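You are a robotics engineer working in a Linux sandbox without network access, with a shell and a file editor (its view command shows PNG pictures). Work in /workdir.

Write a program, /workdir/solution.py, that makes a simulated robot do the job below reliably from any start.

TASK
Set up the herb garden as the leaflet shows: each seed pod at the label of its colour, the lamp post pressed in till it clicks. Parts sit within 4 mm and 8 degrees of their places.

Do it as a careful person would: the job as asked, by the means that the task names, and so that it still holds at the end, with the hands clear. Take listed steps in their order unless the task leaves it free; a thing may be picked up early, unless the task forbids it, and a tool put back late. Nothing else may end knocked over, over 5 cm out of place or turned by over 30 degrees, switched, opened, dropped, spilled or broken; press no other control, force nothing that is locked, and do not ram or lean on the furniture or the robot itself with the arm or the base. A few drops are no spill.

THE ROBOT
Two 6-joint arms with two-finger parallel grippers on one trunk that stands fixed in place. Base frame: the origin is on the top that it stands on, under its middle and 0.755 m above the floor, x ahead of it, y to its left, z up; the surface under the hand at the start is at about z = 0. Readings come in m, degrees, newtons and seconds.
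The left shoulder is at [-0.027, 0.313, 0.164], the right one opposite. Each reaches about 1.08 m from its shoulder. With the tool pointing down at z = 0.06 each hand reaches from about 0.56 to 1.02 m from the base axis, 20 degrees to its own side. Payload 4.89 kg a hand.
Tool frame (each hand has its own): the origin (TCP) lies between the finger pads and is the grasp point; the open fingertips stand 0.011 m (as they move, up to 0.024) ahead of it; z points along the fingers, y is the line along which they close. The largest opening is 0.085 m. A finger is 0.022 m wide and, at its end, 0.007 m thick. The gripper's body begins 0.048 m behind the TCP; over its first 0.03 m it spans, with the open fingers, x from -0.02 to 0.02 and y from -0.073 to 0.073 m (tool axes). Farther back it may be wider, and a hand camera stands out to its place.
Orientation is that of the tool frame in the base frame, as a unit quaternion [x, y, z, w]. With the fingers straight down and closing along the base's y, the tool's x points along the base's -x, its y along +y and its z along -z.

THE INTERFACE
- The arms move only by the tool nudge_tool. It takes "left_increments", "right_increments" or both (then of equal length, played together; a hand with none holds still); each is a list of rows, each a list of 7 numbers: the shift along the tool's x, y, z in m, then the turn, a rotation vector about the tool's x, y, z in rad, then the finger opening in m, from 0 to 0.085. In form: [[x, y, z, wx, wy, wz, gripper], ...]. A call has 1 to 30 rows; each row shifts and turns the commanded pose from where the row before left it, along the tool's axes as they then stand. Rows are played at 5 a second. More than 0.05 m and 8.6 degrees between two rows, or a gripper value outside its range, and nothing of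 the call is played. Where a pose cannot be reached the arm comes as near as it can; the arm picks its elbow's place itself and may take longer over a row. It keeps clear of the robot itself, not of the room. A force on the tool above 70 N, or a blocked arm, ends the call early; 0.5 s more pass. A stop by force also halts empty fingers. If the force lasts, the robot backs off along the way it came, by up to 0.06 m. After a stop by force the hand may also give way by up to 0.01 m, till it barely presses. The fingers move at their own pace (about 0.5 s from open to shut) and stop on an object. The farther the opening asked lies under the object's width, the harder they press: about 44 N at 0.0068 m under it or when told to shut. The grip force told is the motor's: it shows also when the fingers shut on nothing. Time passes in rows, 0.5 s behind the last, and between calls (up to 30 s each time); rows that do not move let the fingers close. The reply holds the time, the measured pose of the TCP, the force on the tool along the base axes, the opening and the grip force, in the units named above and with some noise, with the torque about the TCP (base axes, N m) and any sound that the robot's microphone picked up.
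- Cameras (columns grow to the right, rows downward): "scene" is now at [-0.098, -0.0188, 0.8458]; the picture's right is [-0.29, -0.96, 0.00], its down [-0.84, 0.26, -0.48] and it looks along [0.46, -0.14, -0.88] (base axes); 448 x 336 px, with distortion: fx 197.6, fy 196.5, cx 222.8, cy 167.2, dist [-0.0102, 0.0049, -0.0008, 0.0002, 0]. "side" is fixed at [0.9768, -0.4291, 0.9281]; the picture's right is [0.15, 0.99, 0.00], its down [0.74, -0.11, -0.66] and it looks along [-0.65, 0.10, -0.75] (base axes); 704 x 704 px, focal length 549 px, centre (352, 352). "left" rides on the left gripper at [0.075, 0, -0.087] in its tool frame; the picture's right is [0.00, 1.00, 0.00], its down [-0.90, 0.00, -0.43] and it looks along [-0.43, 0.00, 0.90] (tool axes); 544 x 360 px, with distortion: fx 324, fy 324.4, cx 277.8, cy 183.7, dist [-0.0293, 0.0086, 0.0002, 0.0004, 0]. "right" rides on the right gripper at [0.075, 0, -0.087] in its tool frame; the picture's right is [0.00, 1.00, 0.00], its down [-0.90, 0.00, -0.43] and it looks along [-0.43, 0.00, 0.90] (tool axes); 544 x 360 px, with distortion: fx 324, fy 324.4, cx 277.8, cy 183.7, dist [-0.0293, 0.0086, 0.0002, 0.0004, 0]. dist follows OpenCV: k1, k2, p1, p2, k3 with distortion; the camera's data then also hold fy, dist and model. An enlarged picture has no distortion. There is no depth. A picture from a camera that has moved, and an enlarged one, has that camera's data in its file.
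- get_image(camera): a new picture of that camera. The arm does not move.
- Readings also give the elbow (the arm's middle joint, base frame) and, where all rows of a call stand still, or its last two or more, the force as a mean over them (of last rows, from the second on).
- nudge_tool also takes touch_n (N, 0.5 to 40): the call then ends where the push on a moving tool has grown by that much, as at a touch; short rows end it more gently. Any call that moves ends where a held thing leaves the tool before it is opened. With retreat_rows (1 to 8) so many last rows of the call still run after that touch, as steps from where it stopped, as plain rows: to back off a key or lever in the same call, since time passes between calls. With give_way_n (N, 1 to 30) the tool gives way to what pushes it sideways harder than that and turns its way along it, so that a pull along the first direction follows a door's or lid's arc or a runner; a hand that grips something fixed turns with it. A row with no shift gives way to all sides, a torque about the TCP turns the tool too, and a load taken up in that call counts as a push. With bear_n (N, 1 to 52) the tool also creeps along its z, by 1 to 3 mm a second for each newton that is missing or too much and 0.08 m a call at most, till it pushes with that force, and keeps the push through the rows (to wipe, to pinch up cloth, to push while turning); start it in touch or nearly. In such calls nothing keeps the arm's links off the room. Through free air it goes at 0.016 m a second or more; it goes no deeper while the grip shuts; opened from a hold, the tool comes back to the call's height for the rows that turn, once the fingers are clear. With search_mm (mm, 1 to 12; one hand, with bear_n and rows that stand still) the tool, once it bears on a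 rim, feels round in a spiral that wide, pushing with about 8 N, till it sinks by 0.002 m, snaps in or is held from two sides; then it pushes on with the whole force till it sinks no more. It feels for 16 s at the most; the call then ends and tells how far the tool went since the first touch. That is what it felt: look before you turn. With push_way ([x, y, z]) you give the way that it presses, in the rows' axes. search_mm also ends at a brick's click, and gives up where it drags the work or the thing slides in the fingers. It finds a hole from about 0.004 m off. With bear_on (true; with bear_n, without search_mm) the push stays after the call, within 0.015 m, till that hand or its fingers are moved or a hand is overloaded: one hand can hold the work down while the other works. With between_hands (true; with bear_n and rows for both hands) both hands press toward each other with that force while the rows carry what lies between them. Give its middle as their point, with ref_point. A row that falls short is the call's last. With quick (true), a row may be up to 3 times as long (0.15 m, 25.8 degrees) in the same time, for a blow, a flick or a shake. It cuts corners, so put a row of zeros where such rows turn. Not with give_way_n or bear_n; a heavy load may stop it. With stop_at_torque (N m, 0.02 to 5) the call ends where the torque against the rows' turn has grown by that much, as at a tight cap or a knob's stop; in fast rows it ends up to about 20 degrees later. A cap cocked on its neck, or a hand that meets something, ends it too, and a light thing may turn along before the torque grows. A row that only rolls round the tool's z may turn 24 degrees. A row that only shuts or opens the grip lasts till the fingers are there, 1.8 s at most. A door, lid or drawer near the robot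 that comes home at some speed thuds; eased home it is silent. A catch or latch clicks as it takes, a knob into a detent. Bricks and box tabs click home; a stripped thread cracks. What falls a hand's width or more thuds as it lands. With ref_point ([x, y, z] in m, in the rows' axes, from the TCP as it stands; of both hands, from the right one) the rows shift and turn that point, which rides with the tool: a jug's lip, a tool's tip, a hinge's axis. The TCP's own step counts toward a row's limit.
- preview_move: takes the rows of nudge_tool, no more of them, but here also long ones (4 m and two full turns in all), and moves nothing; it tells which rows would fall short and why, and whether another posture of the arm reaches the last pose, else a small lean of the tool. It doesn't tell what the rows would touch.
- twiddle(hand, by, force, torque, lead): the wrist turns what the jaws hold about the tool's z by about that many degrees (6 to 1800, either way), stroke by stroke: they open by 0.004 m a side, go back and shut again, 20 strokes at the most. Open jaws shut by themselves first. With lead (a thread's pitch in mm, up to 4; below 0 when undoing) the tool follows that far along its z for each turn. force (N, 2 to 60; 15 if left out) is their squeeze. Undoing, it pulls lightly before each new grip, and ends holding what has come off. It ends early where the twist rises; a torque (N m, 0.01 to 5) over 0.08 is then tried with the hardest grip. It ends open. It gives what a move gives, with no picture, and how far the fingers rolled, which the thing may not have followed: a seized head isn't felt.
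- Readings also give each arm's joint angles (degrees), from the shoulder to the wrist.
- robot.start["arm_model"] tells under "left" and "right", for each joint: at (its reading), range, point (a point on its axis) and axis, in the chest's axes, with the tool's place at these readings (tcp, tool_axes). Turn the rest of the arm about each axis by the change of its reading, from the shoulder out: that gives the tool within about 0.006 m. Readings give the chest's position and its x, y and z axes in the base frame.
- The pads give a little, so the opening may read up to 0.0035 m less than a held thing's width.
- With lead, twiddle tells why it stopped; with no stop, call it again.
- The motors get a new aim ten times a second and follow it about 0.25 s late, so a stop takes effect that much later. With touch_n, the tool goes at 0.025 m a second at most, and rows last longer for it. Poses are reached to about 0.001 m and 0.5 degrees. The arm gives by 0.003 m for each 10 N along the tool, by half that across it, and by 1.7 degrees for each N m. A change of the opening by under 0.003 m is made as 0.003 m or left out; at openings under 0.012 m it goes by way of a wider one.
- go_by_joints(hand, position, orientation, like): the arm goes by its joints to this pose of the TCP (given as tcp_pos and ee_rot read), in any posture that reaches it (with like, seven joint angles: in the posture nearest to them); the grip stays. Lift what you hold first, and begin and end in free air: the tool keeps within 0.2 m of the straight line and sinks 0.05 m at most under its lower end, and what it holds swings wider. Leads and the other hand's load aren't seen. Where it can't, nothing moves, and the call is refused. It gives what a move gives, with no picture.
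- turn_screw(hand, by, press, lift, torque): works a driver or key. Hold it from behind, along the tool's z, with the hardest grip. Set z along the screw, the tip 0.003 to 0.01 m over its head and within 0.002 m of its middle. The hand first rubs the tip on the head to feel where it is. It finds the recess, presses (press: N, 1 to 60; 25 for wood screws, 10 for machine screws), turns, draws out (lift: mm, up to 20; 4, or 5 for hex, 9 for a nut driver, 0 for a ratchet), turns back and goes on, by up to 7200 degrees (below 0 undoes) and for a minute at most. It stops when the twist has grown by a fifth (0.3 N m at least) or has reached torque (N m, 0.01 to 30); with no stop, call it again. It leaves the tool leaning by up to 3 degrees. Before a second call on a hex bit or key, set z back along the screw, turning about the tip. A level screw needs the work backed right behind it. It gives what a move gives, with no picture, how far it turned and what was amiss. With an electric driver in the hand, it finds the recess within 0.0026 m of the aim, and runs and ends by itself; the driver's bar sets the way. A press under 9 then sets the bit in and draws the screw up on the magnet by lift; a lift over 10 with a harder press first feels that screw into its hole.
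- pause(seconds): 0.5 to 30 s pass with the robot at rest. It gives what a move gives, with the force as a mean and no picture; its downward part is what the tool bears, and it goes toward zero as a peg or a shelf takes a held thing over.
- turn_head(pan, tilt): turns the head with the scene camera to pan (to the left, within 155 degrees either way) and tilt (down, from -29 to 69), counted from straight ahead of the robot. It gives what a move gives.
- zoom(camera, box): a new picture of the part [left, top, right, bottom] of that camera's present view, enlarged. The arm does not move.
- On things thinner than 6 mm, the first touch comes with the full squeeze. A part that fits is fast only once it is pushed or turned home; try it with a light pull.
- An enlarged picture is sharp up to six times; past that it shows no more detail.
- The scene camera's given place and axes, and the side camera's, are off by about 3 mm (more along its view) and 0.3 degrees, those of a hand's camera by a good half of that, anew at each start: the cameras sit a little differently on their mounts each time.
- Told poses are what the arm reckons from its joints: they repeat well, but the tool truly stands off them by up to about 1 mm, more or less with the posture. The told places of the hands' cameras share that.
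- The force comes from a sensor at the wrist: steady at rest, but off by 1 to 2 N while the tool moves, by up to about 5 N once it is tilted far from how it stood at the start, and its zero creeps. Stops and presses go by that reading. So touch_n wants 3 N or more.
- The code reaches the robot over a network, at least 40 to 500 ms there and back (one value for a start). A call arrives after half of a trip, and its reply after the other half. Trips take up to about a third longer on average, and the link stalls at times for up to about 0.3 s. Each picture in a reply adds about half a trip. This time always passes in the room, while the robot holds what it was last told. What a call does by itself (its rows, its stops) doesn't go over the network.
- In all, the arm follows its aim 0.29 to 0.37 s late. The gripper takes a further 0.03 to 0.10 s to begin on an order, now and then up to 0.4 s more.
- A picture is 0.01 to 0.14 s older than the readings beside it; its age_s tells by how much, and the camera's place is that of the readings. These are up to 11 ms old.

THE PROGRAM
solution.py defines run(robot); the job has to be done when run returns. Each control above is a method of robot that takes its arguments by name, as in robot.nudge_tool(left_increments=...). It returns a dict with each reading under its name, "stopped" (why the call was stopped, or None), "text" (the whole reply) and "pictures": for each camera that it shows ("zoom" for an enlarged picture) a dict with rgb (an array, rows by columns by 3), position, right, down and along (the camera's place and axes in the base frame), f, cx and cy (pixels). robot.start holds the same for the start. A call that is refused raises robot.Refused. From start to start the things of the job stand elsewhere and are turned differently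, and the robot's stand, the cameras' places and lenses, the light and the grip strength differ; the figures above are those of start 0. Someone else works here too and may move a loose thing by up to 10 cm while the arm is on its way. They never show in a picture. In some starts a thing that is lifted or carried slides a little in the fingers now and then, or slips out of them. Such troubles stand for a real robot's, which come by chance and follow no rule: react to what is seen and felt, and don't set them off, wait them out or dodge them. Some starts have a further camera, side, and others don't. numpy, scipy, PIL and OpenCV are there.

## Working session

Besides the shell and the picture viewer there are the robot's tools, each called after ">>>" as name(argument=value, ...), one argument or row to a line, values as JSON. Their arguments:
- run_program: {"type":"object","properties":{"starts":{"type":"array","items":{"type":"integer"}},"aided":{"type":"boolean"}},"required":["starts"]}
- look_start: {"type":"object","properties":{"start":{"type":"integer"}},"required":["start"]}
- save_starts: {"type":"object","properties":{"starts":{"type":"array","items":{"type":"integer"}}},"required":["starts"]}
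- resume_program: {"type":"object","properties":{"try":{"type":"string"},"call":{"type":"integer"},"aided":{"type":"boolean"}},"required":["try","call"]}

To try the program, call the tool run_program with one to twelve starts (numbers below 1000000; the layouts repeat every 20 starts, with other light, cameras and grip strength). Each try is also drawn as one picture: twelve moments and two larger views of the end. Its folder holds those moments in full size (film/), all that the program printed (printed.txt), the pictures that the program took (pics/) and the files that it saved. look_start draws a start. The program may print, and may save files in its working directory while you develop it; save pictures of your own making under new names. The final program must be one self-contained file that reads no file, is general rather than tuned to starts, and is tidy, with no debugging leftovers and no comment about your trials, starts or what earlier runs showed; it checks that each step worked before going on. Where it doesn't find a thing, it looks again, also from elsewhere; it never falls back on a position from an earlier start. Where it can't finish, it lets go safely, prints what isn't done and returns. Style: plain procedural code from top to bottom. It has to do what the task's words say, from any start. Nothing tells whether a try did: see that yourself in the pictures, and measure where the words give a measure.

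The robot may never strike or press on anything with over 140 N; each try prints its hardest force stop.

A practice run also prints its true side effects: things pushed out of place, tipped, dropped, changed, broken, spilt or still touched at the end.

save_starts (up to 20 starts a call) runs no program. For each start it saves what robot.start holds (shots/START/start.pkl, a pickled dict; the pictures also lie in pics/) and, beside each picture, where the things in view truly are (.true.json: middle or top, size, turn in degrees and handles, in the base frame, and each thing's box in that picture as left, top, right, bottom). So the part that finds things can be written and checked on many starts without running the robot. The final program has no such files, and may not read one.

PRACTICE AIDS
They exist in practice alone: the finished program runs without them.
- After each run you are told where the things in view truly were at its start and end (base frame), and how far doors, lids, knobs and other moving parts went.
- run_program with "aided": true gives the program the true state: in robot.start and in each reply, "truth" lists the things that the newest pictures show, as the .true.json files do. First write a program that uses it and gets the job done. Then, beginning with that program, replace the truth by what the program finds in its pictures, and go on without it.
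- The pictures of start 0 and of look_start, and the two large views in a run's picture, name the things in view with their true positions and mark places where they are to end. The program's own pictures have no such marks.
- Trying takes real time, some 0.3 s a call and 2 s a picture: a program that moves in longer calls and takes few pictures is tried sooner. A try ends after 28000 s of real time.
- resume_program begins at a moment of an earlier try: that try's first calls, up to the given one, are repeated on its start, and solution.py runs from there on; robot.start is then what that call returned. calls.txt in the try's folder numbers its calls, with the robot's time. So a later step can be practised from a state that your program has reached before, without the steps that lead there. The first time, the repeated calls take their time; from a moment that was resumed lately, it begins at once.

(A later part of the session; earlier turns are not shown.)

```bash
cd /workdir && cat src/c_task.py
```

```text
# ---------------------------------------------------------------- finding things

TRAY = 6
KINDS = {"left": ("deck", "lamp", "post", "gauge", "circulator"), "right": ("basket", "pod", "dome")}
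FIRST_LOOK = {"left": (375, 150), "right": (390, -465)}
# The share of a part's edges that a picture has to confirm, and points on its top whose colour is checked.
LEAST = {"tank": 0.7, "deck": 0.68, "lamp": 0.7, "post": 0.4, "gauge": 0.42, "circulator": 0.42, "basket": 0.48,
         "pod": 0.48, "dome": 0.45}
FACES = {"basket": np.vstack([ring(13, 46, 5), ring(10, 46, 5)]), "pod": ring(8, 56, 3), "gauge": ring(4, 65, 2),
         "dome": ring(9, 34, 3), "circulator": rectangle(-16, 16, -11, 11, 28, 3), "tank": ring(20, 4, 9),
         "post": rectangle(-6, 6, -4, 4, 190, 1.5), "deck": line((-120, -15, 11), (60, -15, 11), 20),
         "lamp": line((-120, -55, 31), (120, -55, 31), 20)}
# The ways in which a part may lie when it has fallen: its pitch and roll.
ASKEW = [(0, 0), (12, 0), (-12, 0), (0, 19), (0, -19)]
RESTS = {"basket": [(74, 0), (180, 0)], "pod": [(85, 0), (180, 0)], "dome": [(90, 0), (180, 0)], "gauge": [(86, 0)],
         "post": [(90, 0), (0, 90)], "circulator": [(90, 0), (0, 90), (150, 0), (0, 140)], "deck": ASKEW, "lamp": ASKEW}
# How far a fit may shift and turn a part: one that stands, one that lies, and one that is seen from two sides.
STANDING, LYING, FREE = (20, 20, 1, 0.1, 0.1, 20), (20, 20, 1.5, 4, 4, 20), (10, 10, 10, 10, 10, 10)


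def paint(view, frame, points):
    return sample(view["smooth"], project(view, carried(frame, points[:, :3]))[None])


def colours(view, frame, points):
    """Hue, saturation and brightness at points of a part."""
    return cv2.cvtColor(paint(view, frame, points), cv2.COLOR_RGB2HSV)[0]


def hue_of(shades):
    """The hue of the stronger colours among these."""
    return np.degrees(np.angle((shades[:, 1] ** 3 * np.exp(1j * np.radians(shades[:, 0]))).sum()))


def face_of(kind, frame):
    """Points that show a part's colour: on its top if it stands, else inside it."""
    return FACES[kind][:, :3] - (0, 0, 9 * (tilt_of(frame) > 30))


def stands_out(view, kind, frame):
    """Whether a part's top is of one colour, and differs from what lies round it."""
    within, without = (paint(view, frame, FACES[kind][:, :3] * scale)[0] for scale in (1, (1.6, 1.8, 1)))
    scatter = np.linalg.norm(within - np.median(within, axis=0), axis=1)
    return np.percentile(np.linalg.norm(within - without, axis=1), 25) > max(12, np.percentile(scatter, 75))


def looks_like(view, kind, frame):
    face, lying = face_of(kind, frame), tilt_of(frame) > 30
    if inside(view, project(view, carried(frame, face))).mean() < (0.9 if SHAPES[kind]["size"] < 100 else 0.4):
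        return False
    shades = colours(view, frame, face)
    hue, (saturation, value) = hue_of(shades), np.median(shades[:, 1:], axis=0)
    if kind == "basket":
        return np.percentile(shades[:, 2], 10) < 80 and saturation < 0.5
    if kind == "pod":
        dotted = lying or colours(view, frame, ring(1.5, 56, 1))[:, 2].mean() < 0.85 * value
        return saturation > 0.18 and value > 90 and dotted
    if kind == "gauge":
        return abs(hue - 27) < 18 and saturation > 0.3 and value > 150
    if kind == "circulator":
        grey = saturation < (0.15 if 55 < hue < 170 else 0.36)
        return value < 180 and grey and (lying or stands_out(view, kind, frame))
    if kind == "post":
        return value > 120 and saturation < 0.2 and (lying or stands_out(view, kind, frame))
    return saturation < 0.3 and value > 90


def solids_of(parts):
    return np.concatenate([NOTHING] + [solids_at(SHAPES[part["kind"]]["solids"], part["frame"]) for part in parts])


def clearance(points, solids):
    """How near the points come to the solids."""
    return gaps(points, solids).min() if len(solids) else np.inf


def body_of(part):
    return carried(part["frame"], bulk(part["kind"]))


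def resting(kind, pitch, roll, floor):
    """A part's pose when it lies so on a floor of that height, with its middle over the origin."""
    frame = pose(pitch=pitch, roll=roll)
    return shifted(frame, (*-middle_of(kind, frame)[:2], floor - carried(frame, bulk(kind))[:, 2].min()))


def frame_of(name):
    return state["tank"] @ state["placed"][name]["offset"]


def assembly(without=()):
    """The tank and all that is in place."""
    return [dict(kind=part["kind"], frame=frame_of(name)) for name, part in state["placed"].items()
            if name not in without and part["kind"] not in ("socket", *without)]


def landmark():
    """What shows where the garden stands: the tank, till the deck covers it."""
    return "deck" if "deck" in state["placed"] else "tank"


def note_pose(name, frame):
    """Note where a part of the garden was seen. The tank and the deck take all the rest along."""
    if name in ("tank", "deck"):
        tank = frame @ inverse(state["placed"][name]["offset"])
        state["tank"] = pose((*tank[:2, 3], 0), yaw_of(tank))
    else:
        state["placed"][name]["offset"] = inverse(state["tank"]) @ frame


def corners(kind, frame, margin=0):
    size = SHAPES[kind]["size"] + margin
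    return carried(frame, list(itertools.product((-size, size), (-size, size), (0, SHAPES[kind]["height"]))))


def search(view, kind, rests, known, near=None):
    """The parts of a kind that a picture shows resting in these ways beside the known things, the clearest first.
    Those at places where a closer look has found nothing come last."""
    solids, hits, big = solids_of(known), [], SHAPES[kind]["size"] > 100
    for rest in rests:
        spread = STANDING if tilt_of(rest) < 1 else LYING
        for rough in scan(view, kind, rest, 8 if big else 60, near):
            if clearance(carried(rough, np.vstack([FACES[kind][:, :3] - (0, 0, 2), (0, 0, 2)])), solids) > 0:
                frame, quality = fit([view], kind, rough, spread, 9 if big else 3.5)
                if quality > LEAST[kind] - 0.1 and looks_like(view, kind, frame):
                    frame, quality = fit([view], kind, frame, spread, 1.0, solids)
                    hits.append(dict(kind=kind, frame=frame, quality=quality, views=[],
                                     doubts=sum(alike(kind, frame, other) for other in state["doubts"][kind]),
                                     hue=hue_of(colours(view, frame, face_of(kind, frame)))))
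    found = []
    for hit in sorted(hits, key=lambda entry: 0.25 * entry["doubts"] - entry["quality"]):
        if hit["quality"] > LEAST[kind] and hit["doubts"] < 2:
            found += [hit] * (not any(alike(kind, hit["frame"], other["frame"], 1.5) for other in found))
    return found


def alike(kind, one, other, sizes=0.7):
    """Whether a part at these two poses has its middle and its top at about the same places."""
    points = [(0, 0, SHAPES[kind]["height"] / 2), (0, 0, SHAPES[kind]["height"])]
    return np.linalg.norm(carried(one, points) - carried(other, points), axis=1).max() < sizes * SHAPES[kind]["size"]


def spot(view, kind, guess, slack, others, rise=1.0, least=0.35):
    """Find a part within so many mm of where it is expected."""
    part = SHAPES[kind]
    pitch = max(1.0, slack / 12)
    turn = np.degrees(1.5 * pitch / part["size"])
    yaws = np.arange(-4, 5) * turn if part["period"] else [0]
    rough = sweep(view, kind, [guess @ pose(yaw=yaw) for yaw in yaws], grid(slack, pitch), pitch, others, 3)
    fits = [fit([view], kind, frame, (2, 2, rise, 0.1, 0.1, 3), 1.5 * pitch, others, least=least)
            for frame in [guess] + rough]
    return max(fits, key=lambda hit: hit[1] * (1.2 if hit is fits[0] else 1))


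def sight(view, name, slack, others=NOTHING):
    """Bring the pose of a part of the garden up to date. Returns whether the picture shows it about where it was."""
    kind = state["placed"][name]["kind"]
    others = np.concatenate([others, solids_of(assembly(without=(name, "tank", "pen")))])
    frame, quality = spot(view, kind, frame_of(name), slack, others, 0.1, 0.12)
    dbg('sight', name, untwist(inverse(frame_of(name)) @ frame), quality)  # dbg
    if quality > 0.4:
        note_pose(name, frame)
    return quality > 0.4


def find_garden(hand):
    """Search the table for the tank, or for the deck on it."""
    kind = landmark()
    floor = state["placed"][kind]["offset"][2, 3]
    x, y = state["tank"][:2, 3] if "tank" in state else (330, -100)
    for dx, dy in ((0, 0), (0, 150), (0, -150), (120, 0), (-110, 0)):
        if stand_over(hand, (x + dx, y + dy, floor), 470, near_turns(hand, 0)):
            hits = search(look(hand), kind, [pose((0, 0, floor))], [])
            if hits:
                note_pose(kind, hits[0]["frame"])
                return
    raise Unfinished(f"the {kind} was not found")


def adjust(sights, frame):
    """The camera's pose on its mount and the thing's pose that agree best with several sights of that thing,
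    and how many pixels its edges then miss by."""
    spread, total = np.array([2, 2, 2, 0.25, 0.25, 0.25, 20, 20, 0.1, 0.05, 0.05, 10]), np.zeros(12)
    pivot, moved = pose(frame[:3, 3]), frame
    for tolerance in (5, 2, 1, 0.5, 0.3):
        rows, offsets = [], []
        for view, model, normals, seen in sights:
            view["eye"], points = view["told"] @ twist(total[:6]), carried(moved, model)
            rows.append(np.c_[-leverage(view, points, normals, view["eye"]), leverage(view, points, normals, pivot)])
            offsets.append(seen - (project(view, points) * normals).sum(1))
        offsets = np.concatenate(offsets)
        total += solve(np.vstack(rows), offsets, np.ones(len(offsets)), tolerance, total, spread)
        moved = pivot @ twist(total[6:]) @ inverse(pivot) @ frame
    return twist(total[:6]), moved, np.median(abs(offsets))


def edges_seen(view, kind, frame, others):
    """The edge points of a thing that a picture shows, with their normals and places in it, or None."""
    frame = spot(view, kind, frame, 8, others, 3)[0]
    frame, quality = fit([view], kind, frame, (5, 5, 5, 0.5, 0.5, 2), 1.0, others)
    if quality < 0.55:
        return None
    points, normals, offsets, found, _ = nearest_edges(view, kind, frame, 0.7, others)
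    seen = (project(view, points) * normals).sum(1) + offsets
    return view, carried(inverse(frame), points[found]), normals[found], seen[found]


def calibrate(hand):
    """Work out how the camera sits on the hand, from views of the garden from several sides."""
    kind = landmark()
    frame, sights = frame_of(kind), []
    bearing = arm_bearing(hand, tool(frame[:3, 3]))
    for turn, lean, distance, aside in ((0, 25, 400, 40), (-100, 8, 300, -30), (20, 0, 300, 0), (110, 30, 300, 30),
                                        (-50, 15, 350, 0), (60, 10, 350, -30)):
        middle = carried(frame, (aside, 0, SHAPES[kind]["height"]))
        if len(sights) < 4 and stand_over(hand, middle, distance, near_turns(hand, bearing + turn), lean):
            seen = edges_seen(look(hand), kind, frame, solids_of(assembly(without=("tank", "pen", "deck"))))
            sights += [seen] if seen else []
    if len(sights) < 3:
        return False
    mount, frame, miss = adjust(sights, frame)
    dbg('cal', hand, untwist(mount), untwist(inverse(frame_of(kind)) @ frame), miss, len(sights))  # dbg
    if miss < 0.5:
        state["mount"][hand] = mount
        note_pose(kind, frame)
    return miss < 0.5


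def read_labels(hand):
    """The hue of the label at each hole."""
    for yaw in (0, 90, -90, 180):
        if stand_over(hand, carried(frame_of("deck"), (0, -20, 26)), 380, near_turns(hand, yaw_of(state["tank"]) + yaw)):
            view = look(hand)
            if not sight(view, "deck", 8):
                find_garden(hand)
                continue
            hues = []
            for x, _ in HOLES:
                points = rectangle(x - 20, x + 20, -50, -42, 26, 2)[:, :3]
                there = carried(frame_of("deck"), points)
                seen = inside(view, project(view, there)) & ~hidden(there, view["eye"][:3, 3], view["fingers"], 2)
                if seen.mean() > 0.4:
                    hues.append(hue_of(colours(view, frame_of("deck"), points[seen])))
            dbg('labels', np.array(hues))  # dbg
            if len(hues) == len(HOLES) and all(abs(wrapped(a - b)) > 20 for a, b in itertools.combinations(hues, 2)):
                return np.array(hues)
    raise Unfinished("the labels could not be read")


def wanted(part, step):
    """Whether a part serves for the step: a pod has to be of its label's colour."""
    if part["kind"] != step["kind"]:
        return False
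    return part["kind"] != "pod" or abs(wrapped(state["labels"] - part["hue"])).argmin() == step["hole"]


def unaccounted(hand, kind):
    """How many parts of a kind are neither in place nor known to lie somewhere."""
    return (sum(step["kind"] == kind and step["name"] not in state["placed"] for step in STEPS)
            - sum(part["kind"] == kind for part in state["loose"][hand]))


def bystanders(hand, part=None):
    return [other for other in state["loose"][hand] + assembly() if other is not part]


def examine(hand, part, view):
    """Work out from two near views how a fallen part lies. Returns whether it is there."""
    kind, others = part["kind"], solids_of(bystanders(hand, part))
    pitch = 4 if SHAPES[kind]["size"] > 100 else 1.5
    for lean, turn in ((25, 0), (0, 90)):
        middle = middle_of(kind, part["frame"])
        ray = (middle - view["eye"][:3, 3]) / np.linalg.norm(middle - view["eye"][:3, 3])
        if not stand_over(hand, middle, 380, [yaw + turn for yaw in near_turns(hand)], lean):
            return False
        view = look(hand, corners(kind, part["frame"], 30))
        part["views"].append(view)
        tilts = [pose(middle) @ twist(np.r_[0, 0, 0, tilt]) @ pose(-middle) @ part["frame"] for tilt in grid(16, 8)]
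        shifts = np.vstack([grid(2 * pitch, pitch) + depth * ray for depth in np.arange(-30, 31, pitch)])
        rough = sweep(view, kind, tilts, shifts, pitch, others, 8)
        fits = [fit(part["views"], kind, frame, FREE, 2 * pitch, others) for frame in [part["frame"]] + rough]
        part["frame"], part["quality"] = max(fits, key=lambda hit: hit[1])
        dbg('examine', kind, middle_of(kind, part['frame']), 'tilt', tilt_of(part['frame']), 'low', body_of(part)[:, 2].min(), part['quality'], looks_like(view, kind, part['frame']))  # dbg
        if part["quality"] < 0.5 or not looks_like(view, kind, part["frame"]):
            return False
    part["hue"] = hue_of(colours(view, part["frame"], face_of(kind, part["frame"])))
    return body_of(part)[:, 2].min() > -4


def find_fallen(hand, step, view):
    """Search a view for the step's part lying on the table, on the garden, or leaning against that."""
    kind, known = step["kind"], bystanders(hand)
    hits = search(view, kind, [resting(kind, *rest, TRAY / 2) for rest in RESTS[kind]], known)
    hits += search(view, kind, [resting(kind, *rest, floor) for rest in {(0, 0), *RESTS[kind]} for floor in (45, 82)],
                   known, carried(state["tank"], bulk("tank")))
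    dbg('fallen', *['(%.0f,%.0f,%.0f)%.0f/%.2f' % (*middle_of(kind, p['frame']), tilt_of(p['frame']), p['quality']) for p in sorted(hits, key=lambda hit: -hit['quality'])[:8]])  # dbg
    for part in sorted([hit for hit in hits if wanted(hit, step)], key=lambda hit: -hit["quality"])[:3]:
        seen_at = part["frame"]
        if examine(hand, part, view) and wanted(part, step):
            return part
        state["doubts"][kind].append(seen_at)
    return None


def overviews(hand):
    """Views of the hand's side of the table, of where a part fell, and of all round."""
    (x, y), side = FIRST_LOOK[hand], SIDES[hand]
    places = [(x, y, 0)] + [(*place, 0) for place in state["falls"][-1:]] + [(x, y - 150 * side, 90)]
    places += [(*state["tank"][:2, 3], 0), (x, y + 120 * side, -90), (x + 120, y, 0), (x - 120, y, 0),
               (480, -100, 90), (200, -100, -90)]
    for x, y, yaw in places:
        if stand_over(hand, (x, y, 0), 450, near_turns(hand, yaw + 45 * (1 + side))):
            yield look(hand)


def survey(hand, step):
    """Look over the loose parts, from more places if need be, and return one for the step.
    After a fall, the part that fell comes first."""
    loose = state["loose"][hand] = []
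    for count, view in enumerate(overviews(hand)):
        for kind in KINDS[hand]:
            if unaccounted(hand, kind) > 0:
                loose += search(view, kind, [pose((0, 0, TRAY))], bystanders(hand))[:unaccounted(hand, kind)]
        dbg('seen', *['%s(%.0f,%.0f)%.2f' % (p['kind'][:3], *p['frame'][:2, 3], p['quality']) for p in loose])  # dbg
        if "far" not in state and loose:
            state["far"] = max(body_of(part)[:, 0].max() for part in loose)
        fitting = [part for part in loose if wanted(part, step)]
        if fitting and (not state["falls"] or unaccounted(hand, step["kind"]) <= 0 or count > 2):
            return max(fitting, key=lambda part: part["frame"][0, 3] + 100 * part["quality"] - 500 * part["doubts"])
        fallen = find_fallen(hand, step, view) if count or state["falls"] else None
        if fallen:
            loose.append(fallen)
            return fallen
    return None
```

```bash
cd /workdir && cat src/d_work.py
```

```text
# ---------------------------------------------------------------- taking and carrying a part

def hold_at(point, deep, width, play, squeeze, yaws=range(0, 360, 15)):
    """A way to hold a part: where, how far the fingertips reach down past that, the width there, the open fingers'
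    play to each side, how far under the width they shut, and the turns of the hand."""
    return dict(point=point, deep=deep, width=width, play=play, squeeze=squeeze, yaws=yaws)


HOLDS = {
    "circulator": [hold_at((0, 0, 33), 4.2, 10.2, 6, 11), hold_at((0, 0, 16), 9, 29.5, 6, 8, (0, 180)),
                   hold_at((0, 0, 16), 9, 39.5, 6, 8, (90, 270))],
    "deck": [hold_at((0, -46, 19), 7, 18, 7, 18, (0, 180))],
    "gauge": [hold_at((0, 0, 56), 17, 18.8, 7, 8)],
    "basket": [hold_at((0, 0, 35.5), 13.5, 42.8, 4.5, 5.5)],
    "pod": [hold_at((0, 0, 45), 13, 24.9, 6, 5.5)],
    "dome": [hold_at((0, 0, 13), 10, 42.2, 4, 5.5)],
    "post": [hold_at((0, 0, 160), 15, 12, 9, 12, (0, 180)), hold_at((0, 0, 160), 15, 16, 9, 12, (90, 270))],
    "lamp": [hold_at((0, -6, 22), 16, 22.7, 7, 22, (90, 270))],
}
# Up to this height a part ends sunk in what it goes into, so that the fingertips cannot follow it there.
SUNK = {"gauge": 50, "basket": 34, "pod": 43}


def open_width(grip):
    return grip["width"] + 2 * grip["play"]


@functools.lru_cache
def hand_points(opening):
    """Points on the fingers, the gripper's body and the camera, in the tool frame."""
    body = [(-20, 20, -70, 70, -78, -48), (-38, 38, -45, 45, -150, -78), (45, 105, -30, 30, -120, -70)]
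    return np.vstack([box_edges(*b, 4) for b in finger_boxes(opening)] + [box_edges(*b, 10) for b in body])[:, :3]


@functools.lru_cache
def grips_on(kind):
    """All grips on a part, with the hand's pose in the part's frame, in families that differ in the hand's turn only."""
    families = []
    for (rank, hold), lean in itertools.product(enumerate(HOLDS[kind]), range(-170, 181, 10)):
        sin, cos = abs(np.sin(np.radians(lean))), abs(np.cos(np.radians(lean)))
        full = max(0, hold["deep"] - 11 * sin) / max(cos, 0.4) if abs(lean) < 80 else 7
        for depth in [full] + [depth for depth in (7, 4.5, 2, 0) if depth < full - 1]:
            family = [dict(hold, kind=kind, yaw=yaw, depth=depth, shallow=depth < full,
                           cost=2 * rank + 0.4 * (hold["deep"] - full) + full - depth,
                           hand=tool(hold["point"], yaw, lean) @ pose((0, 0, depth - fingertip(hold["width"]))))
                      for yaw in hold["yaws"]]
            points = hand_points(open_width(hold))
            families.append([grip for grip in family
                             if clearance(carried(grip["hand"], points), SHAPES[kind]["solids"]) > 0.5])
    return families


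def short_of_seat(grip, held):
    """How high over its seat a part is when the fingertips are just clear of what it goes into."""
    tips = carried(inverse(held), [(x, 0, fingertip(grip["width"])) for x in (-11, 11)])
    return max(0, SUNK.get(grip["kind"], -99) + 1.5 - tips[:, 2].min())


def backdrop(x):
    """How high the leaflet, which leans behind the farthest parts, may stand at this distance."""
    return np.minimum(2 * (x - state["far"] - 35), 270)


def room_for(hand, frame, grip, solids, floor):
    """How near the open hand and the wrist come to the things about them, up to 8 mm."""
    local = hand_points(open_width(grip))
    points, joints = carried(frame, local), wrist_joints(hand, frame)
    if ((points[:, 2] < np.maximum(floor + 1.5, backdrop(points[:, 0]))).any()
            or (joints[:, 2] < WRIST_RADIUS + np.maximum(45, backdrop(joints[:, 0] + 40))).any()):
        return -1
    near = solids[gaps(frame[None, :3, 3], solids)[0] < 170]
    return min(clearance(points[local[:, 2] < fingertip(grip["width"]) - 2], near),
               clearance(joints, solids) - WRIST_RADIUS, 8)


def cells(points):
    return tuple(np.clip(points[:, :2] / 5 + 250, 0, 499).astype(int).T)


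def skyline(hand, part):
    """A map of how high things stand, for carrying the part. A part that is unaccounted for may stand anywhere."""
    ground = max([40 if hand == "left" else 20]
                 + [TRAY + SHAPES[kind]["height"] for kind in KINDS[hand] if unaccounted(hand, kind) > 0])
    heights = np.tile(np.maximum(ground, backdrop(5 * (np.arange(500.0) - 250)))[:, None], 500)
    for other in bystanders(hand, part):
        points = body_of(other)
        np.maximum.at(heights, cells(points), points[:, 2])
    return cv2.dilate(heights, cv2.getStructuringElement(cv2.MORPH_ELLIPSE, (7, 7)))


def way_above(hand, heights, load, stops):
    """The poses of a way through the stops that keeps the load and the wrist just over the heights."""
    legs = [between(hand, first, last, 8, 2)[0][:-1] for first, last in zip(stops, stops[1:])]
    path, needs = [*itertools.chain(*legs), stops[-1]], []
    underside = np.vstack([ring(0.7 * WRIST_RADIUS, -0.7 * WRIST_RADIUS, 20)[:, :3], (0, 0, -WRIST_RADIUS)])
    for frame in path:
        points = np.vstack([carried(frame, load), *(joint + underside for joint in wrist_joints(hand, frame))])
        needs.append(frame[2, 3] + 8 + (heights[cells(points)] - points[:, 2]).max())
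    needs[0], needs[-1] = max(needs[0], stops[0][2, 3]), max(needs[-1], stops[-1][2, 3])
    needs = np.maximum(needs[1:], needs[:-1])
    levels = np.minimum(np.maximum.accumulate(needs), np.maximum.accumulate(needs[::-1])[::-1])
    levels = levels.max() - (levels.max() - levels) // 25 * 25
    way, leg_of = [], np.repeat(range(len(legs)), [len(leg) for leg in legs])
    for (level, _), span in itertools.groupby(range(len(levels)), key=lambda at: (levels[at], leg_of[at])):
        span = list(span)
        way += [raised(frame, level - frame[2, 3]) for frame in (path[span[0]], path[span[-1] + 1])]
    return way


def low_way(hand, part, grip, held, start, end):
    """The lowest way to carry the part, straight or round the near side. It ends at or above the end."""
    heights = skyline(hand, part)
    load = np.vstack([carried(held, bulk(part["kind"])), hand_points(grip["width"])])
    path = between(hand, start, end, 20, 5)[0]
    ways = [way_above(hand, heights, load, [start, end])]
    for back, turning in itertools.product((50, 85, 115), (True, False)):
        vias = [shifted(path[int(share * len(path))], (-back, 0, 0)) for share in (0.25, 0.8)]
        vias = [via if turning else shifted(start, (via - start)[:3, 3]) for via in vias]
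        if apart(start, end) > 150 and all(in_reach(hand, via) and carried(via, load)[:, 0].min() > 90 for via in vias):
            ways.append(way_above(hand, heights, load, [start, *vias, end]))
    return min(ways, key=lambda way: max(frame[2, 3] for frame in way) + 30 * (way is not ways[0]))


def openings(hand, family, frame, sunk, solids, limit):
    """The grips of a family that the hand can take on a part at this pose, tilted no more than the limit:
    each with the hand's pose, its room and what that pose costs."""
    found = []
    for grip in family:
        at = raised(frame, sunk and short_of_seat(grip, inverse(grip["hand"]))) @ grip["hand"]
        tilt = 180 - tilt_of(at)
        if tilt < limit and (limit > 45 or not grip["shallow"]) and in_reach(hand, at):
            room = room_for(hand, at, grip, solids, carried(frame, bulk(grip["kind"]))[:, 2].min())
            cost = tilt / 16 + (tilt / 45) ** 2 + 1.5 * (at[2, 0] < -0.1) - 0.3 * room
            cost += 8 * sum(abs(at - other)[:3].max() < 12 and abs(at - other)[:3, :3].max() < 0.3 for other in state["misses"])
            found += [(grip, at, room, cost)] * bool(room > 0.5)
    return found


def plan(hand, part, ends, sunk, limit):
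    """Choose a grip on the part and one of the ends for it: in reach, with room, and with little tilting and turning.
    Returns the grip and the part's pose at that end, or None."""
    period, solids, options = SHAPES[part["kind"]]["period"], solids_of(bystanders(hand, part)), []
    for family in grips_on(part["kind"]):
        picks = openings(hand, family, part["frame"], False, solids, limit)
        for end in ends if picks else []:
            puts = openings(hand, family, end, sunk, solids, limit)
            for (grip, pick, room, cost), (other, put, other_room, other_cost) in itertools.product(picks, puts):
                if period == 0 or (grip["yaw"] - other["yaw"]) % period == 0:
                    turning = turn_between(hand, state["aim"][hand], pick) + turn_between(hand, pick, put)
                    total = grip["cost"] + cost + other_cost + turning / 120 - min(room, other_room)
                    total += 6 * (part["kind"] == "lamp" and grip["yaw"] == 90)
                    options.append((total, grip, pick, put, end @ pose(yaw=other["yaw"] - grip["yaw"])))
    refused = collections.Counter()
    for total, grip, pick, put, end in sorted(options, key=lambda option: option[0]):
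        keys = [tuple(np.round(frame[:3, :3] / 0.2).ravel()) + (frame is pick,) for frame in (pick, put)]
        if refused.total() < 80 and max(refused[key] for key in keys) < 3:
            way = low_way(hand, part, grip, inverse(grip["hand"]), pick, put)
            if reachable(hand, way_over(state["aim"][hand], pick) + way + [put]):
                dbg('plan', part['kind'], 'at', part['frame'][:3, 3], 'cost', total, 'depth', grip['depth'], 'tilts', 180 - tilt_of(pick), 180 - tilt_of(put), 'turns', wrist_turn(hand, pick), wrist_turn(hand, put), 'refused', refused.total() // 2)  # dbg
                return grip, end
            refused.update(keys)
    dbg('no plan', len(options), limit, refused.total() // 2)  # dbg
    return None


def holding(hand, grip):
    return state["reading"][hand + "_grip_force"] > 4 and abs(width_of(hand) - grip["width"] + 1) < 3


def hover_height(part, grip):
    """How far over its grip the hand is well clear of the part."""
    return body_of(part)[:, 2].max() - carried(part["frame"] @ grip["hand"], (0, 0, fingertip(grip["width"])))[2] + 25


def confirm(hand, part, grip):
    """Look at the part from just above its grip, and note how it lies. Returns whether it is there."""
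    kind, others = part["kind"], solids_of(bystanders(hand, part))
    if not travel(hand, raised(part["frame"] @ grip["hand"], hover_height(part, grip)), min(WIDE, open_width(grip) + 20)):
        return False
    view = look(hand, corners(kind, part["frame"], 8))
    frame, quality = spot(view, kind, part["frame"], 8, others, 3, 0.2)
    dbg('hover', kind, frame[:3, 3], 'moved', untwist(inverse(part['frame']) @ frame), quality)  # dbg
    if quality < 0.45 or not (part["views"] or looks_like(view, kind, frame)):
        return False
    if part["views"]:
        part["frame"] = fit([*part["views"], view], kind, frame, FREE, 1.5, others)[0]
    else:
        frame[2, 3] = TRAY * (frame[2, 3] > 3.5)
        part["frame"] = fit([view], kind, frame, (5, 5, 0.1, 0.1, 0.1, 3), 2, others)[0]
    return True


def let_go(hand, part, grip):
    set_fingers(hand, open_width(grip))
    move(hand, raised(state["aim"][hand], hover_height(part, grip)), stride=15)


def grasp(hand, part, grip):
    """Come down on the part and shut the fingers. Returns its pose in the hand, or None."""
    pick = part["frame"] @ grip["hand"]
    move(hand, raised(pick, hover_height(part, grip) - 15), opening=open_width(grip))
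    if move(hand, pick, stride=5, touch_n=5) or measured(hand)[2, 3] < pick[2, 3] + np.clip(grip["depth"], 2.5, 7):
        set_fingers(hand, max(0, grip["width"] - grip["squeeze"]))
        dbg('grip', width_of(hand), state['reading'][hand + '_grip_force'], untwist(inverse(pick) @ measured(hand)), state['reading'][hand + '_wrist_force'])  # dbg
        if holding(hand, grip):
            held = inverse(measured(hand)) @ part["frame"]
            held[1, 3] -= carried(held, grip["point"])[1]
            return held
    let_go(hand, part, grip)
    return None


def carry(hand, part, grip, held, frame):
    """Carry the held part to this pose, or as low over it as is safe. Returns whether it got there."""
    way = low_way(hand, part, grip, held, state["aim"][hand], frame @ inverse(held))
    dbg('way', np.round(np.array([w[2, 3] for w in way[::2]]) - way[0][2, 3] + (way[0] @ held)[2, 3]))  # dbg
    if sabotage(hand, part, grip, way): return False  # dbg
    return move(hand, *way, stride=22) and holding(hand, grip)


def held_pose(hand, view, kind, held, slide=18):
    """Where the part sits in the hand, as the picture shows it: it may have turned between the pads,
    or slid down by so many mm."""
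    at = measured(hand)
    pads, guess = at @ pose((0, 0, fingertip(width_of(hand)) - 10)), at @ held
    spin = 3 if kind == "circulator" else 0.4
    frame, kept = fit([view], kind, guess, (0.7, 0.4, 0.25, 0.2, 0.3, spin), 1.5, pivot=pads, least=2)
    step = np.degrees(1.3 / max(SHAPES[kind]["size"], SHAPES[kind]["height"]))
    starts = [pads @ twist((0, 0, 0, 0, swing, turn)) @ inverse(pads) @ guess
              for swing in np.arange(-(14 // step), 14 // step + 1) * step
              for turn in (np.arange(-15, 16, 2.5) if kind == "circulator" else [0])]
    aside = np.cross(at[:3, 1], (0, 0, 1))
    shifts = np.array([side * aside - (0, 0, down) for side in range(-2, 3) for down in range(-2, slide + 1)])
    best, rating = frame, 1.15 * kept
    for start in [guess] + sweep(view, kind, starts, shifts, 1, view["fingers"], 4):
        slid, quality = fit([view], kind, start, (1, 0.4, 1, 0.5, 2, spin), 1.5, pivot=pads, least=2)
        change = untwist(inverse(pads) @ slid @ inverse(guess) @ pads)
        quality /= 1 + 0.015 * np.linalg.norm(change)
        if quality > rating:
            best, rating = slid, quality
    dbg('in hand', untwist(inverse(pads) @ frame @ inverse(guess) @ pads), 2 * kept, *(['SLID', untwist(inverse(pads) @ best @ inverse(guess) @ pads), 2 * rating] if best is not frame else []))  # dbg
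    return inverse(at) @ best


def set_down(hand, part, grip, held, end):
    """Set the held part down at this pose and let go. Returns whether it was held till then."""
    if not carry(hand, part, grip, held, raised(end, 10)) and not holding(hand, grip):
        return False
    held = held_pose(hand, look(hand), part["kind"], held)
    move(hand, raised(end, 10) @ inverse(held), stride=5, touch_n=5)
    move(hand, raised(end, -4) @ inverse(held), stride=1.5, touch_n=3)
    kept = holding(hand, grip)
    let_go(hand, dict(part, frame=end), grip)
    return kept


# ---------------------------------------------------------------- putting a part in its place

def step_of(name, kind, on, point, entry, slack, hole=None):
    """A step: its part ends at the point in the frame of what it goes on, having gone in by entry.
    It may be let go so many mm (slack) before that."""
    return dict(name=name, kind=kind, on=on, offset=pose(point), entry=entry, slack=slack, hole=hole,
                hand="left" if kind in KINDS["left"] else "right")


STEPS = [step_of("circulator", "circulator", "pen", (0, 0, 8), 7.8, 3), step_of("deck", "deck", "tank", (0, 0, 70), 6, 1.6),
         step_of("gauge", "gauge", "deck", (*GAUGE_HOLE, -39), 50, 15),
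         *(step_of(f"basket {n + 1}", "basket", "deck", (*HOLES[n], -23), 34, 8) for n in range(5)),
         *(step_of(f"pod {n + 1}", "pod", "deck", (*HOLES[n], -19), 43, 10, n) for n in range(5)),
         *(step_of(f"dome {n + 1}", "dome", f"basket {n + 1}", (0, 0, 37), 23, 4) for n in range(5)),
         step_of("post", "post", "socket", (0, 0, 20), 40, 20), step_of("lamp", "lamp", "post", (0, 0, 168), 22, 6)]
# The parts that fit so closely that the hand may have to feel for their places.
CLOSE_FITS = ("circulator", "gauge", "post", "lamp")


def goal_of(step):
    return frame_of(step["on"]) @ step["offset"]


def height_over(hand, held, goal):
    return (inverse(goal) @ measured(hand) @ held)[2, 3]


def sink_to(hand, held, goal, height, stride, touch):
    """Lower the held part straight to that height over its goal. Returns whether it touched nothing."""
    drop = goal[:3, 2] * (height - height_over(hand, held, goal))
    clear = move(hand, shifted(state["aim"][hand], drop), stride=stride, touch_n=touch)
    dbg('  at', height, untwist(inverse(goal) @ measured(hand) @ held), state['reading'][hand + '_wrist_force'])  # dbg
    return clear


def bear(hand, force, rows, **options):
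    """Push straight down with this force."""
    way = (measured(hand)[:3, :3].T @ (0, 0, -1)).tolist()
    play(hand, [[0.0] * 6 + [state["opening"][hand] / 1000]] * rows, bear_n=force, push_way=way, **options)


def line_up(hand, step, part, grip, held, turn):
    """Bring the held part just over its place, correcting by sight. Returns its pose in the hand, or None."""
    kind, on = step["kind"], step["on"]
    over = step["entry"] + (36 if kind == "lamp" else 8)
    if not carry(hand, part, grip, held, goal_of(step) @ turn @ pose((0, 50 * (kind == "deck"), over))):
        return None
    view = look(hand)
    held = held_pose(hand, view, kind, held)
    load = [dict(kind=kind, frame=measured(hand) @ held)] * (kind != "dome")
    seen = sight(view, on, 8, solids_of(load))
    if kind in ("deck", "basket", "pod") and not seen:
        return None
    if not move(hand, raised(goal_of(step) @ turn, over) @ inverse(held), stride=22) or not holding(hand, grip):
        return None
    if kind not in ("deck", "basket", "pod"):
        goal = goal_of(step)
        view = look(hand, np.vstack([carried(goal, grid(30, 30) + (0, 0, z)) for z in (step["entry"] - 10, over + 35)]))
        held = held_pose(hand, view, kind, held, 2)
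        load = [dict(kind=kind, frame=measured(hand) @ held)] * (kind != "dome")
        seen = sight(view, on, 3, solids_of(load)) or seen
    return held if seen else None


def insert(hand, step, grip, held, goal):
    """Lower the lined-up part into its place, till it rests or the fingertips can go no farther.
    Returns whether it is in."""
    entry, short, close = step["entry"], short_of_seat(grip, held), step["kind"] in CLOSE_FITS
    entered = (all(move(hand, goal @ pose((0, 0, entry + gap)) @ inverse(held), stride=2.5, touch_n=4)
                   for gap in (5, 2)[not close:]) and sink_to(hand, held, goal, entry - 4, 1.5, 5))
    if not entered and close and holding(hand, grip):
        touched = height_over(hand, held, goal)
        bear(hand, 9, 8, search_mm=3)
        dbg('  felt', untwist(inverse(goal) @ measured(hand) @ held), state['reading'][hand + '_wrist_force'])  # dbg
        entered = height_over(hand, held, goal) < min(touched - 3, entry - 2.5)
    if not holding(hand, grip) or not (entered or height_over(hand, held, goal) < entry - 2.5):
        return False
    if short > 0:
        sink_to(hand, held, goal, short, 5, 6)
    elif height_over(hand, held, goal) < 8 or sink_to(hand, held, goal, 4, 5, 7):
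        sink_to(hand, held, goal, -3, 1.3, 4)
    return height_over(hand, held, goal) < short + step["slack"]


def put(hand, step, part, grip, held, turn):
    """Put the held part in its place and let go, or else put it back. Returns whether it went in."""
    for _ in range(5):
        lined_up = line_up(hand, step, part, grip, held, turn)
        if lined_up is None:
            break
        held, goal = lined_up, goal_of(step) @ turn
        if step["kind"] in ("post", "lamp"): checkpoint('over' + step['kind'], held=held, goal=goal)  # dbg
        if insert(hand, step, grip, held, goal):
            let_go(hand, dict(part, frame=goal), grip)
            return True
        if not holding(hand, grip):
            break
    if holding(hand, grip) and set_down(hand, part, grip, held, part["frame"]):
        find_garden(hand)
    else:
        note_fall(hand)
    return False


def note_fall(hand):
    print("  it slipped out")
    state["falls"].append(measured(hand)[:2, 3])


def seated(hand, step, turn, from_here):
    """Check by sight, from more sides if need be, that the part sits in its place, and note it there."""
    kind, name = step["kind"], step["name"]
    goal = goal_of(step) @ turn
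    top = carried(goal, (0, 0, SHAPES[kind]["height"]))
    for lean in [None] * from_here + [15, 5]:
        if lean is None or stand_over(hand, top, 300, [yaw + 120 * (lean == 5) for yaw in near_turns(hand)], lean):
            view = look(hand, corners(kind, goal, 20))
            frame, quality = spot(view, kind, goal, 5, solids_of(assembly(without=(name, "dome"))), 0.3, 0.2)
            miss = untwist(inverse(goal) @ frame)
            dbg('check', miss, quality)  # dbg
            if quality > 0.55 and np.linalg.norm(miss[:3]) < 4:
                frame[2, 3] = goal[2, 3]
                state["placed"][name] = dict(kind=kind, offset=inverse(state["tank"]) @ frame @ inverse(turn))
                return True
    state["placed"].pop(name, None)
    return False


def stand_up(hand, part):
    """A grip and a pose at which to set down a part that cannot go to its place as it lies, or None:
    upright where another was taken from, or else lying another way."""
    kind, solids = part["kind"], solids_of(bystanders(hand, part))
    places = [(*place, TRAY) for place in state["spots"][hand]] + [(*middle_of(kind, part["frame"])[:2], TRAY)]
    for rest in [(0, 0)] * (kind not in ("gauge", "post")) + RESTS[kind][:1]:
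        yaws = [0] if rest == (0, 0) and SHAPES[kind]["period"] == 0 else range(0, 360, 45)
        ends = [pose(place, yaw) @ resting(kind, *rest, 0) for place in places[-4:] for yaw in yaws]
        ends = [end for end in ends if clearance(carried(end, bulk(kind)), solids) > 8
                and abs(end[:3, 2] - part["frame"][:3, 2]).max() + apart(end, part["frame"]) / 50 > 0.8]
        choice = plan(hand, part, ends, False, 92)
        if choice:
            return choice
    return None


def attempt(step):
    """Find the step's part, take it and put it in its place. One that lies awkwardly is only set down anew."""
    hand = step["hand"]
    part = survey(hand, step)
    if part is None:
        raise Unfinished(f"the {step['name']} was not found")
    goal, seen_at = goal_of(step), part["frame"]
    direct = plan(hand, part, [goal], True, 31) or plan(hand, part, [goal], True, 92)
    grip, end = direct or stand_up(hand, part) or (None, None)
    if grip is None or not confirm(hand, part, grip):
        state["doubts"][step["kind"]].append(seen_at)
        return
    held = grasp(hand, part, grip)
    if held is None:
        state["misses"].append(part["frame"] @ grip["hand"])
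        return
    if not part["views"] and not state["falls"] and step["kind"] not in ("gauge", "post", "lamp"):
        state["spots"][hand].append(part["frame"][:2, 3])
    if not direct:
        set_down(hand, part, grip, held, end)
        state["falls"].append(measured(hand)[:2, 3])
    elif put(hand, step, part, grip, held, inverse(goal) @ end):
        move(hand, raised(state["aim"][hand], 40), opening=WIDE)
        if not seated(hand, step, inverse(goal) @ end, True):
            state["falls"].append(measured(hand)[:2, 3])


def press_post(hand):
    """Press on the post's top with the shut fingertips, harder and harder till it clicks."""
    top = carried(frame_of("post"), (0, 0, SHAPES["post"]["height"] + fingertip(0)))
    for yaw in near_turns(hand)[:3]:
        target = tool(top, yaw)
        if not state["clicked"] and in_reach(hand, target) and travel(hand, raised(target, 12), 0, top[2] + 30):
            move(hand, raised(target, -4), stride=2, touch_n=4)
            for force in range(8, 53, 4):
                if not state["clicked"]:
                    bear(hand, force, 4, bear_on=True)
                    dbg('  press', force, measured(hand)[:3, 3] - top, state['reading'][hand + '_wrist_force'])  # dbg
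            move(hand, raised(target, 50), stride=15)
    if not state["clicked"]:
        raise Unfinished("the post did not click")


def domes_in_place(hand):
    """Look at the domes again; any that has come off is to be put on anew."""
    domes = [step for step in STEPS if step["kind"] == "dome"]
    seen = stand_over(hand, carried(frame_of("deck"), (0, 18, 40)), 380, near_turns(hand, yaw_of(state["tank"]) + 90))
    if not seen or not sight(look(hand), "deck", 8):
        find_garden(hand)
    return all([seated(hand, step, pose(), True) for step in domes])


def change_to(hand):
    """Clear the other arm away. At a hand's first turn, find the garden with its camera and calibrate that."""
    park("left" if hand == "right" else "right")
    state["busy"] = hand
    if hand not in state["calibrated"]:
        for again in range(3):
            if again or "tank" not in state:
                find_garden(hand)
            if calibrate(hand):
                state["calibrated"].append(hand)
                return
        raise Unfinished(f"the {hand} camera could not be calibrated")


def steps_left():
    return [step for step in STEPS if step["name"] not in state["placed"]]


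def do_step(step):
    hand, kind = step["hand"], step["kind"]
    state.update(doubts=collections.defaultdict(list), misses=[], falls=[], clicked=False)
    if hand != state["busy"]:
        change_to(hand)
    if kind == "pod" and "labels" not in state:
        state["labels"] = read_labels(hand)
    for _ in range(10):
        if kind == "lamp" and not domes_in_place(hand):
            return
        attempt(step)
        if step["name"] in state["placed"]:
            if kind == "post":
                press_post(hand)
            return
    raise Unfinished(f"the {step['name']} could not be put in")


def run(robot):
    begin(robot)
    restore()  # dbg
    try:
        for _ in range(2 * len(STEPS)):
            if steps_left():
                print(steps_left()[0]["name"])
                name = steps_left()[0]["name"]  # dbg
                do_step(steps_left()[0])
                checkpoint(name)  # dbg
    except Unfinished as reason:
        print(f"Stopped: {reason}.")
    park(state["busy"])
    print("Not done: " + ", ".join(step["name"] for step in steps_left()) if steps_left() else "The herb garden is set up.")
```

```bash
cd /workdir && cat dev/debug.py && cat dev/off.py && cat dev/t22.py && cat dev/dims.py && cat dev/show2.py && cat build.sh resume.sh && ls runs | tail -30 && nproc && free -g
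```

```text
# ---- debug hooks (dev only)
import pickle, time
np.set_printoptions(precision=2, suppress=True, linewidth=200)
LOG = []; VIEWS = []; LINES = []; _print = print
def print(*a): LINES.append(' '.join(map(str, a)))
_make_view, _fit, _play, _run = make_view, fit, play, run
def make_view(shot, mount, fingers):
    v = _make_view(shot, mount, fingers); v['id'] = len(VIEWS)
    VIEWS.append(dict(mount=mount, fingers=fingers, told=v['told'], f=shot['f'], cx=shot['cx'], reading={k: x for k, x in state['reading'].items() if k not in ('pictures', 'text', 'arm_model')}))
    return v
def fit(view, kind, frame, spread, reach=2.0, others=NOTHING, pivot=None, least=0.35):
    r = _fit(view, kind, frame, spread, reach, others, pivot, least)
    LOG.append(dict(view=view[-1]['id'], views=[v['id'] for v in view], kind=kind, guess=frame, result=r[0], q=r[1], others=others, spread=spread, reach=reach, pivot=pivot))
    return r
def play(hand, rows, **options):
    ok = _play(hand, rows, **options); r = state['reading']
    extra = [l for l in r['text'].split('\n') if not l.startswith(('left_', 'right_', 'chest', 'head pan', 'time_s', 'left joints', 'right joints', 'truth'))]
    if extra: print('    [%s t=%.0f]' % (hand, r['time_s']), np.array(r[hand + '_tcp_pos']) * 1000, r[hand + '_wrist_force'], ' | '.join(extra).replace("; the commanded pose now lies on the row's line, as far along as the tool got", '').replace('the force on the tool changed by as much as was asked', 'TOUCH')[:330])
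    return ok
def dbg(*a): print('  .', *[np.round(x, 2) if isinstance(x, (float, np.ndarray, np.floating)) else x for x in a], '(v%d t%.0f)' % (len(VIEWS) - 1, state['reading']['time_s']))
RESUME = None
def checkpoint(name, **more):
    d = {k: v for k, v in state.items() if k not in ('robot', 'reading')}; d['more'] = more
    d['lens'] = {h: dict(rgb=np.zeros(state['lens'][h]['rgb'].shape[:2] + (0,)), f=state['lens'][h]['f'], cx=state['lens'][h]['cx'], cy=state['lens'][h]['cy']) for h in SIDES}
    pickle.dump(d, open('cp_%s.pkl' % name.replace(' ', ''), 'wb')); print('  CP', name, 't=%.1f' % state['reading']['time_s'])
def restore():
    if RESUME:
        import base64; state.update(pickle.loads(base64.b64decode(RESUME)))
def run(robot):
    try: _run(robot)
    finally:
        pickle.dump((VIEWS, LOG), open('log.pkl', 'wb'))
        open('log.txt', 'w').write('\n'.join(LINES) + '\n'); _print(LINES[-1][:90], '| cpu', round(time.process_time()), 'views', len(VIEWS))
if 'sabotage' not in globals():
    def sabotage(hand, part, grip, way): return False
import sys,json,glob,time,pickle
import numpy as np, cv2
np.set_printoptions(precision=2,suppress=True,linewidth=170)
exec(''.join(open(f).read() for f in sorted(glob.glob('/workdir/src/[a-z]_*.py'))))
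def dbg(*a): print('  .', *[np.round(x, 2) if isinstance(x, (float, np.ndarray, np.floating)) else x for x in a])
sys.path.insert(0,'/workdir/dev')
from mont import mont
NOM=np.eye(4); NOM[:3,3]=(75,0,-87); NOM[:3,:3]=np.c_[[0,1,0],[-0.902,0,-0.4319],[-0.4319,0,0.902]]; NOM[:3,:3]=Rotation.from_matrix(NOM[:3,:3]).as_matrix()
def lv(f,mount=np.eye(4),w=85):
    c=json.load(open(f[:-4]+'.json')); rgb=cv2.imread(f)[...,::-1].copy()
    if 'dist' in c:
        K=np.array([[c['f'],0,c['cx']-.5],[0,c['fy'],c['cy']-.5],[0,0,1]]); K2=K.copy(); K2[1,1]=K[0,0]
        rgb=cv2.undistort(rgb,K,np.array(c['dist']),None,K2)
    c['rgb']=rgb
    v=make_view(c,mount,NOTHING); v['rgb']=rgb
    v['fingers']=solids_at(np.array([box(*b) for b in finger_boxes(w)]),v['told']@inverse(NOM)); return v
def overlay(v,items,sc=2,crop=None,size=None):
    im=cv2.resize(np.ascontiguousarray(v['rgb'][...,::-1]),None,fx=sc,fy=sc,interpolation=cv2.INTER_CUBIC); al=[]
    for it in items:
        kind,T=it[:2]; oth=it[3] if len(it)>3 else NOTHING
        P,n,o,f,s=nearest_edges(v,kind,T,0.6,oth); u=project(v,P); ok=f&(abs(o)<np.maximum(.8,.5*s)); al.append(u)
        for p,k in zip(u,ok): cv2.circle(im,tuple(np.round((p+.5)*sc-.5).astype(int)),1,(255,0,255) if k else (0,255,255),-1)
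        if len(it)>2 and len(u) and not crop: cv2.putText(im,str(it[2]),tuple(np.round(u.mean(0)*sc).astype(int)),0,0.45,(255,255,0),1)
    if crop and len(np.vstack(al)):
        u=np.vstack(al); lo=np.maximum(u.min(0)*sc-crop,0).astype(int); hi=(u.max(0)*sc+crop).astype(int); im=im[lo[1]:hi[1],lo[0]:hi[0]].copy()
    if size: s=size/max(im.shape[:2]); im=cv2.resize(im,None,fx=s,fy=s,interpolation=cv2.INTER_AREA)
    if crop and len(items[0])>2: cv2.putText(im,str(items[0][2]),(2,12),0,0.42,(255,255,0),1)
    return im
def load_run(d):
    """views and fits of a run"""
    d=glob.glob('/workdir/runs/'+d+'*')[-1] if not d.startswith('/') else d
    V,L=pickle.load(open(d+'/log.pkl','rb')); fs=sorted(glob.glob(d+'/pics/*zoom.png'))
    def view(i):
        v=lv(fs[i+len(fs)-len(V)],V[i]['mount']); v['fingers']=V[i]['fingers']; v['reading']=V[i]['reading']; v['file']=fs[i+len(fs)-len(V)]; return v
    return view,V,L
import os
if os.path.exists('/workdir/tmp/a.png'): os.remove('/workdir/tmp/a.png')
state.update(placed={})
from off import *
ims=[]
for r,i in (('021_start0',107),('021_start0',109),('021_start9',102),('021_start9',104),('021_start10',114),('021_start10',116)):
    view,V,L=load_run(r); v=view(i); e=[e for e in L if e['view']==i and e['kind']=='lamp']
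    fr=e[0]['result']
    u=project(v,carried(fr,[(0,0,17)]))[0]; s=v['f']/np.linalg.norm(v['eye'][:3,3]-fr[:3,3]); h=int(32*s); 
    M=np.float32([[230/h,0,230-(u[0]+.5)*230/h+.5*230/h],[0,230/h,230-(u[1]+.5)*230/h+.5*230/h]])
    im=cv2.warpAffine(v['rgb'][...,::-1].copy(),M,(460,460),flags=cv2.INTER_CUBIC)
    P,_=outline(v,'lamp',fr)
    for p in project(v,P): cv2.circle(im,tuple(np.round(M@np.r_[p,1]).astype(int)),1,(255,0,255),-1)
    ims.append(im); print(r,i,carried(inverse(fr),v['eye'][:3,3]))
cv2.imwrite('../tmp/a.png',mont(ims,3))
from off import *
from scipy.optimize import least_squares
def refine(kind,make,p0,obs,spread=(20,20,.02,.01,.01,10),names=None):
    """make(p)->shape ; obs=[(view,frame,others)] ; alternately fit poses and params (joint GN with per-view pose)"""
    p=np.array(p0,float); frames=[o[1] for o in obs]; spread=np.array(spread,float); n=len(p)
    for it,reach in enumerate((1.5,1.2,1,.8,.6,.5,.5)):
        SHAPES[kind]=make(p); A=np.eye(n)*4.; b=np.zeros(n); qs=[]
        for i,(v,_,oth) in enumerate(obs):
            frames[i],q=fit([v],kind,frames[i],spread,reach,oth); qs.append(q); T=frames[i]
            P,N,O,F,S=nearest_edges(v,kind,T,reach,oth)
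            if len(P)<10: continue
            J=[]
            for k in range(n):
                d=p.copy(); d[k]+=.01; SHAPES[kind]=make(d); Q,_=outline(v,kind,T,oth); SHAPES[kind]=make(p)
                near=np.linalg.norm(P[:,None]-Q[None],axis=2); j=near.argmin(1); J.append(((project(v,Q[j])-project(v,P))*N).sum(1)/.01*(near.min(1)<.05))
            J=np.array(J).T/S[:,None]; R=leverage(v,P,N,pose(T[:3,3]))/S[:,None]; o=O/S; w=F/(1+(o/(.4*reach))**2)*25
            H=R.T*w@R+np.diag(spread**-2); C=J.T*w@R
            A+=J.T*w@J-C@np.linalg.solve(H,C.T); b+=J.T*w@o-C@np.linalg.solve(H,R.T*w@o)
        p+=np.linalg.solve(A,b)
    SHAPES[kind]=make(p); print(kind,'params',p,'+-',np.sqrt(np.diag(np.linalg.inv(A))),'q',np.array(qs)); return frames
def tcp(v,h='left'):
    r=v['reading']; T=pose(1000*np.array(r[h+'_tcp_pos'])); T[:3,:3]=Rotation.from_quat(r[h+'_ee_rot']).as_matrix(); return T
def best(L,i,k): return max([e for e in L if e['view']==i and e['kind']==k],key=lambda e:e['q'])
# show2.py cols scale RUN:view[:raw] ... 
from off import *
ims=[]; sc=float(sys.argv[2]); cache={}
for a in sys.argv[3:]:
    r,i,*raw=a.split(':'); i=int(i)
    if r not in cache: cache[r]=load_run(r)
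    view,V,L=cache[r]; v=view(i); best={}
    for e in L:
        if e['view']==i%len(V) and (e['kind'] not in best or e['q']>=best[e['kind']]['q']-0.03): best[e['kind']]=e
    im=overlay(v,[] if raw else [(k,e['result'],'%s%.2f'%(k[:2],e['q']),e['others']) for k,e in best.items()],sc=sc); cv2.putText(im,'%s v%d t%.0f'%(r,i%len(V),v['reading']['time_s']),(2,14),0,0.5,(0,255,255),1); ims.append(im)
cv2.imwrite('/workdir/tmp/a.png',mont(ims,int(sys.argv[1])))
#!/bin/bash
# ./build.sh [clean | extra dev file]  ; lines ending in '# dbg' are dropped from the clean build
cd /workdir
if [ "$1" = clean ]; then cat src/[a-z]_*.py | grep -v '# dbg$' > solution.py
else cat src/[a-z]_*.py $1 dev/debug.py > solution.py; fi
python3 -m py_compile solution.py
#!/bin/bash
# ./resume.sh RUNDIR checkpoint [task] : build with embedded state and tell the call number
cd /workdir; ./build.sh $3
echo "RESUME = '$(base64 -w0 runs/$1/cp_$2.pkl)'" >> solution.py
grep "CP" runs/$1/log.txt | tr -d ' ' | grep "CP$2t"
010_start0
011_start0
012_start0
013_start0
014_start0
014_start1
014_start3
014_start6
015_start0
015_start1
015_start10
015_start3
015_start6
015_start9
016_start0
016_start1
016_start10
016_start3
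016_start6
016_start9
017_start0
018_start0
019_start0
020_start0
021_start0
021_start1
021_start10
021_start3
021_start6
021_start9
2
               total        used        free      shared  buff/cache   available
Mem:               3           0           3           0           0           3
Swap:              0           0           0
```

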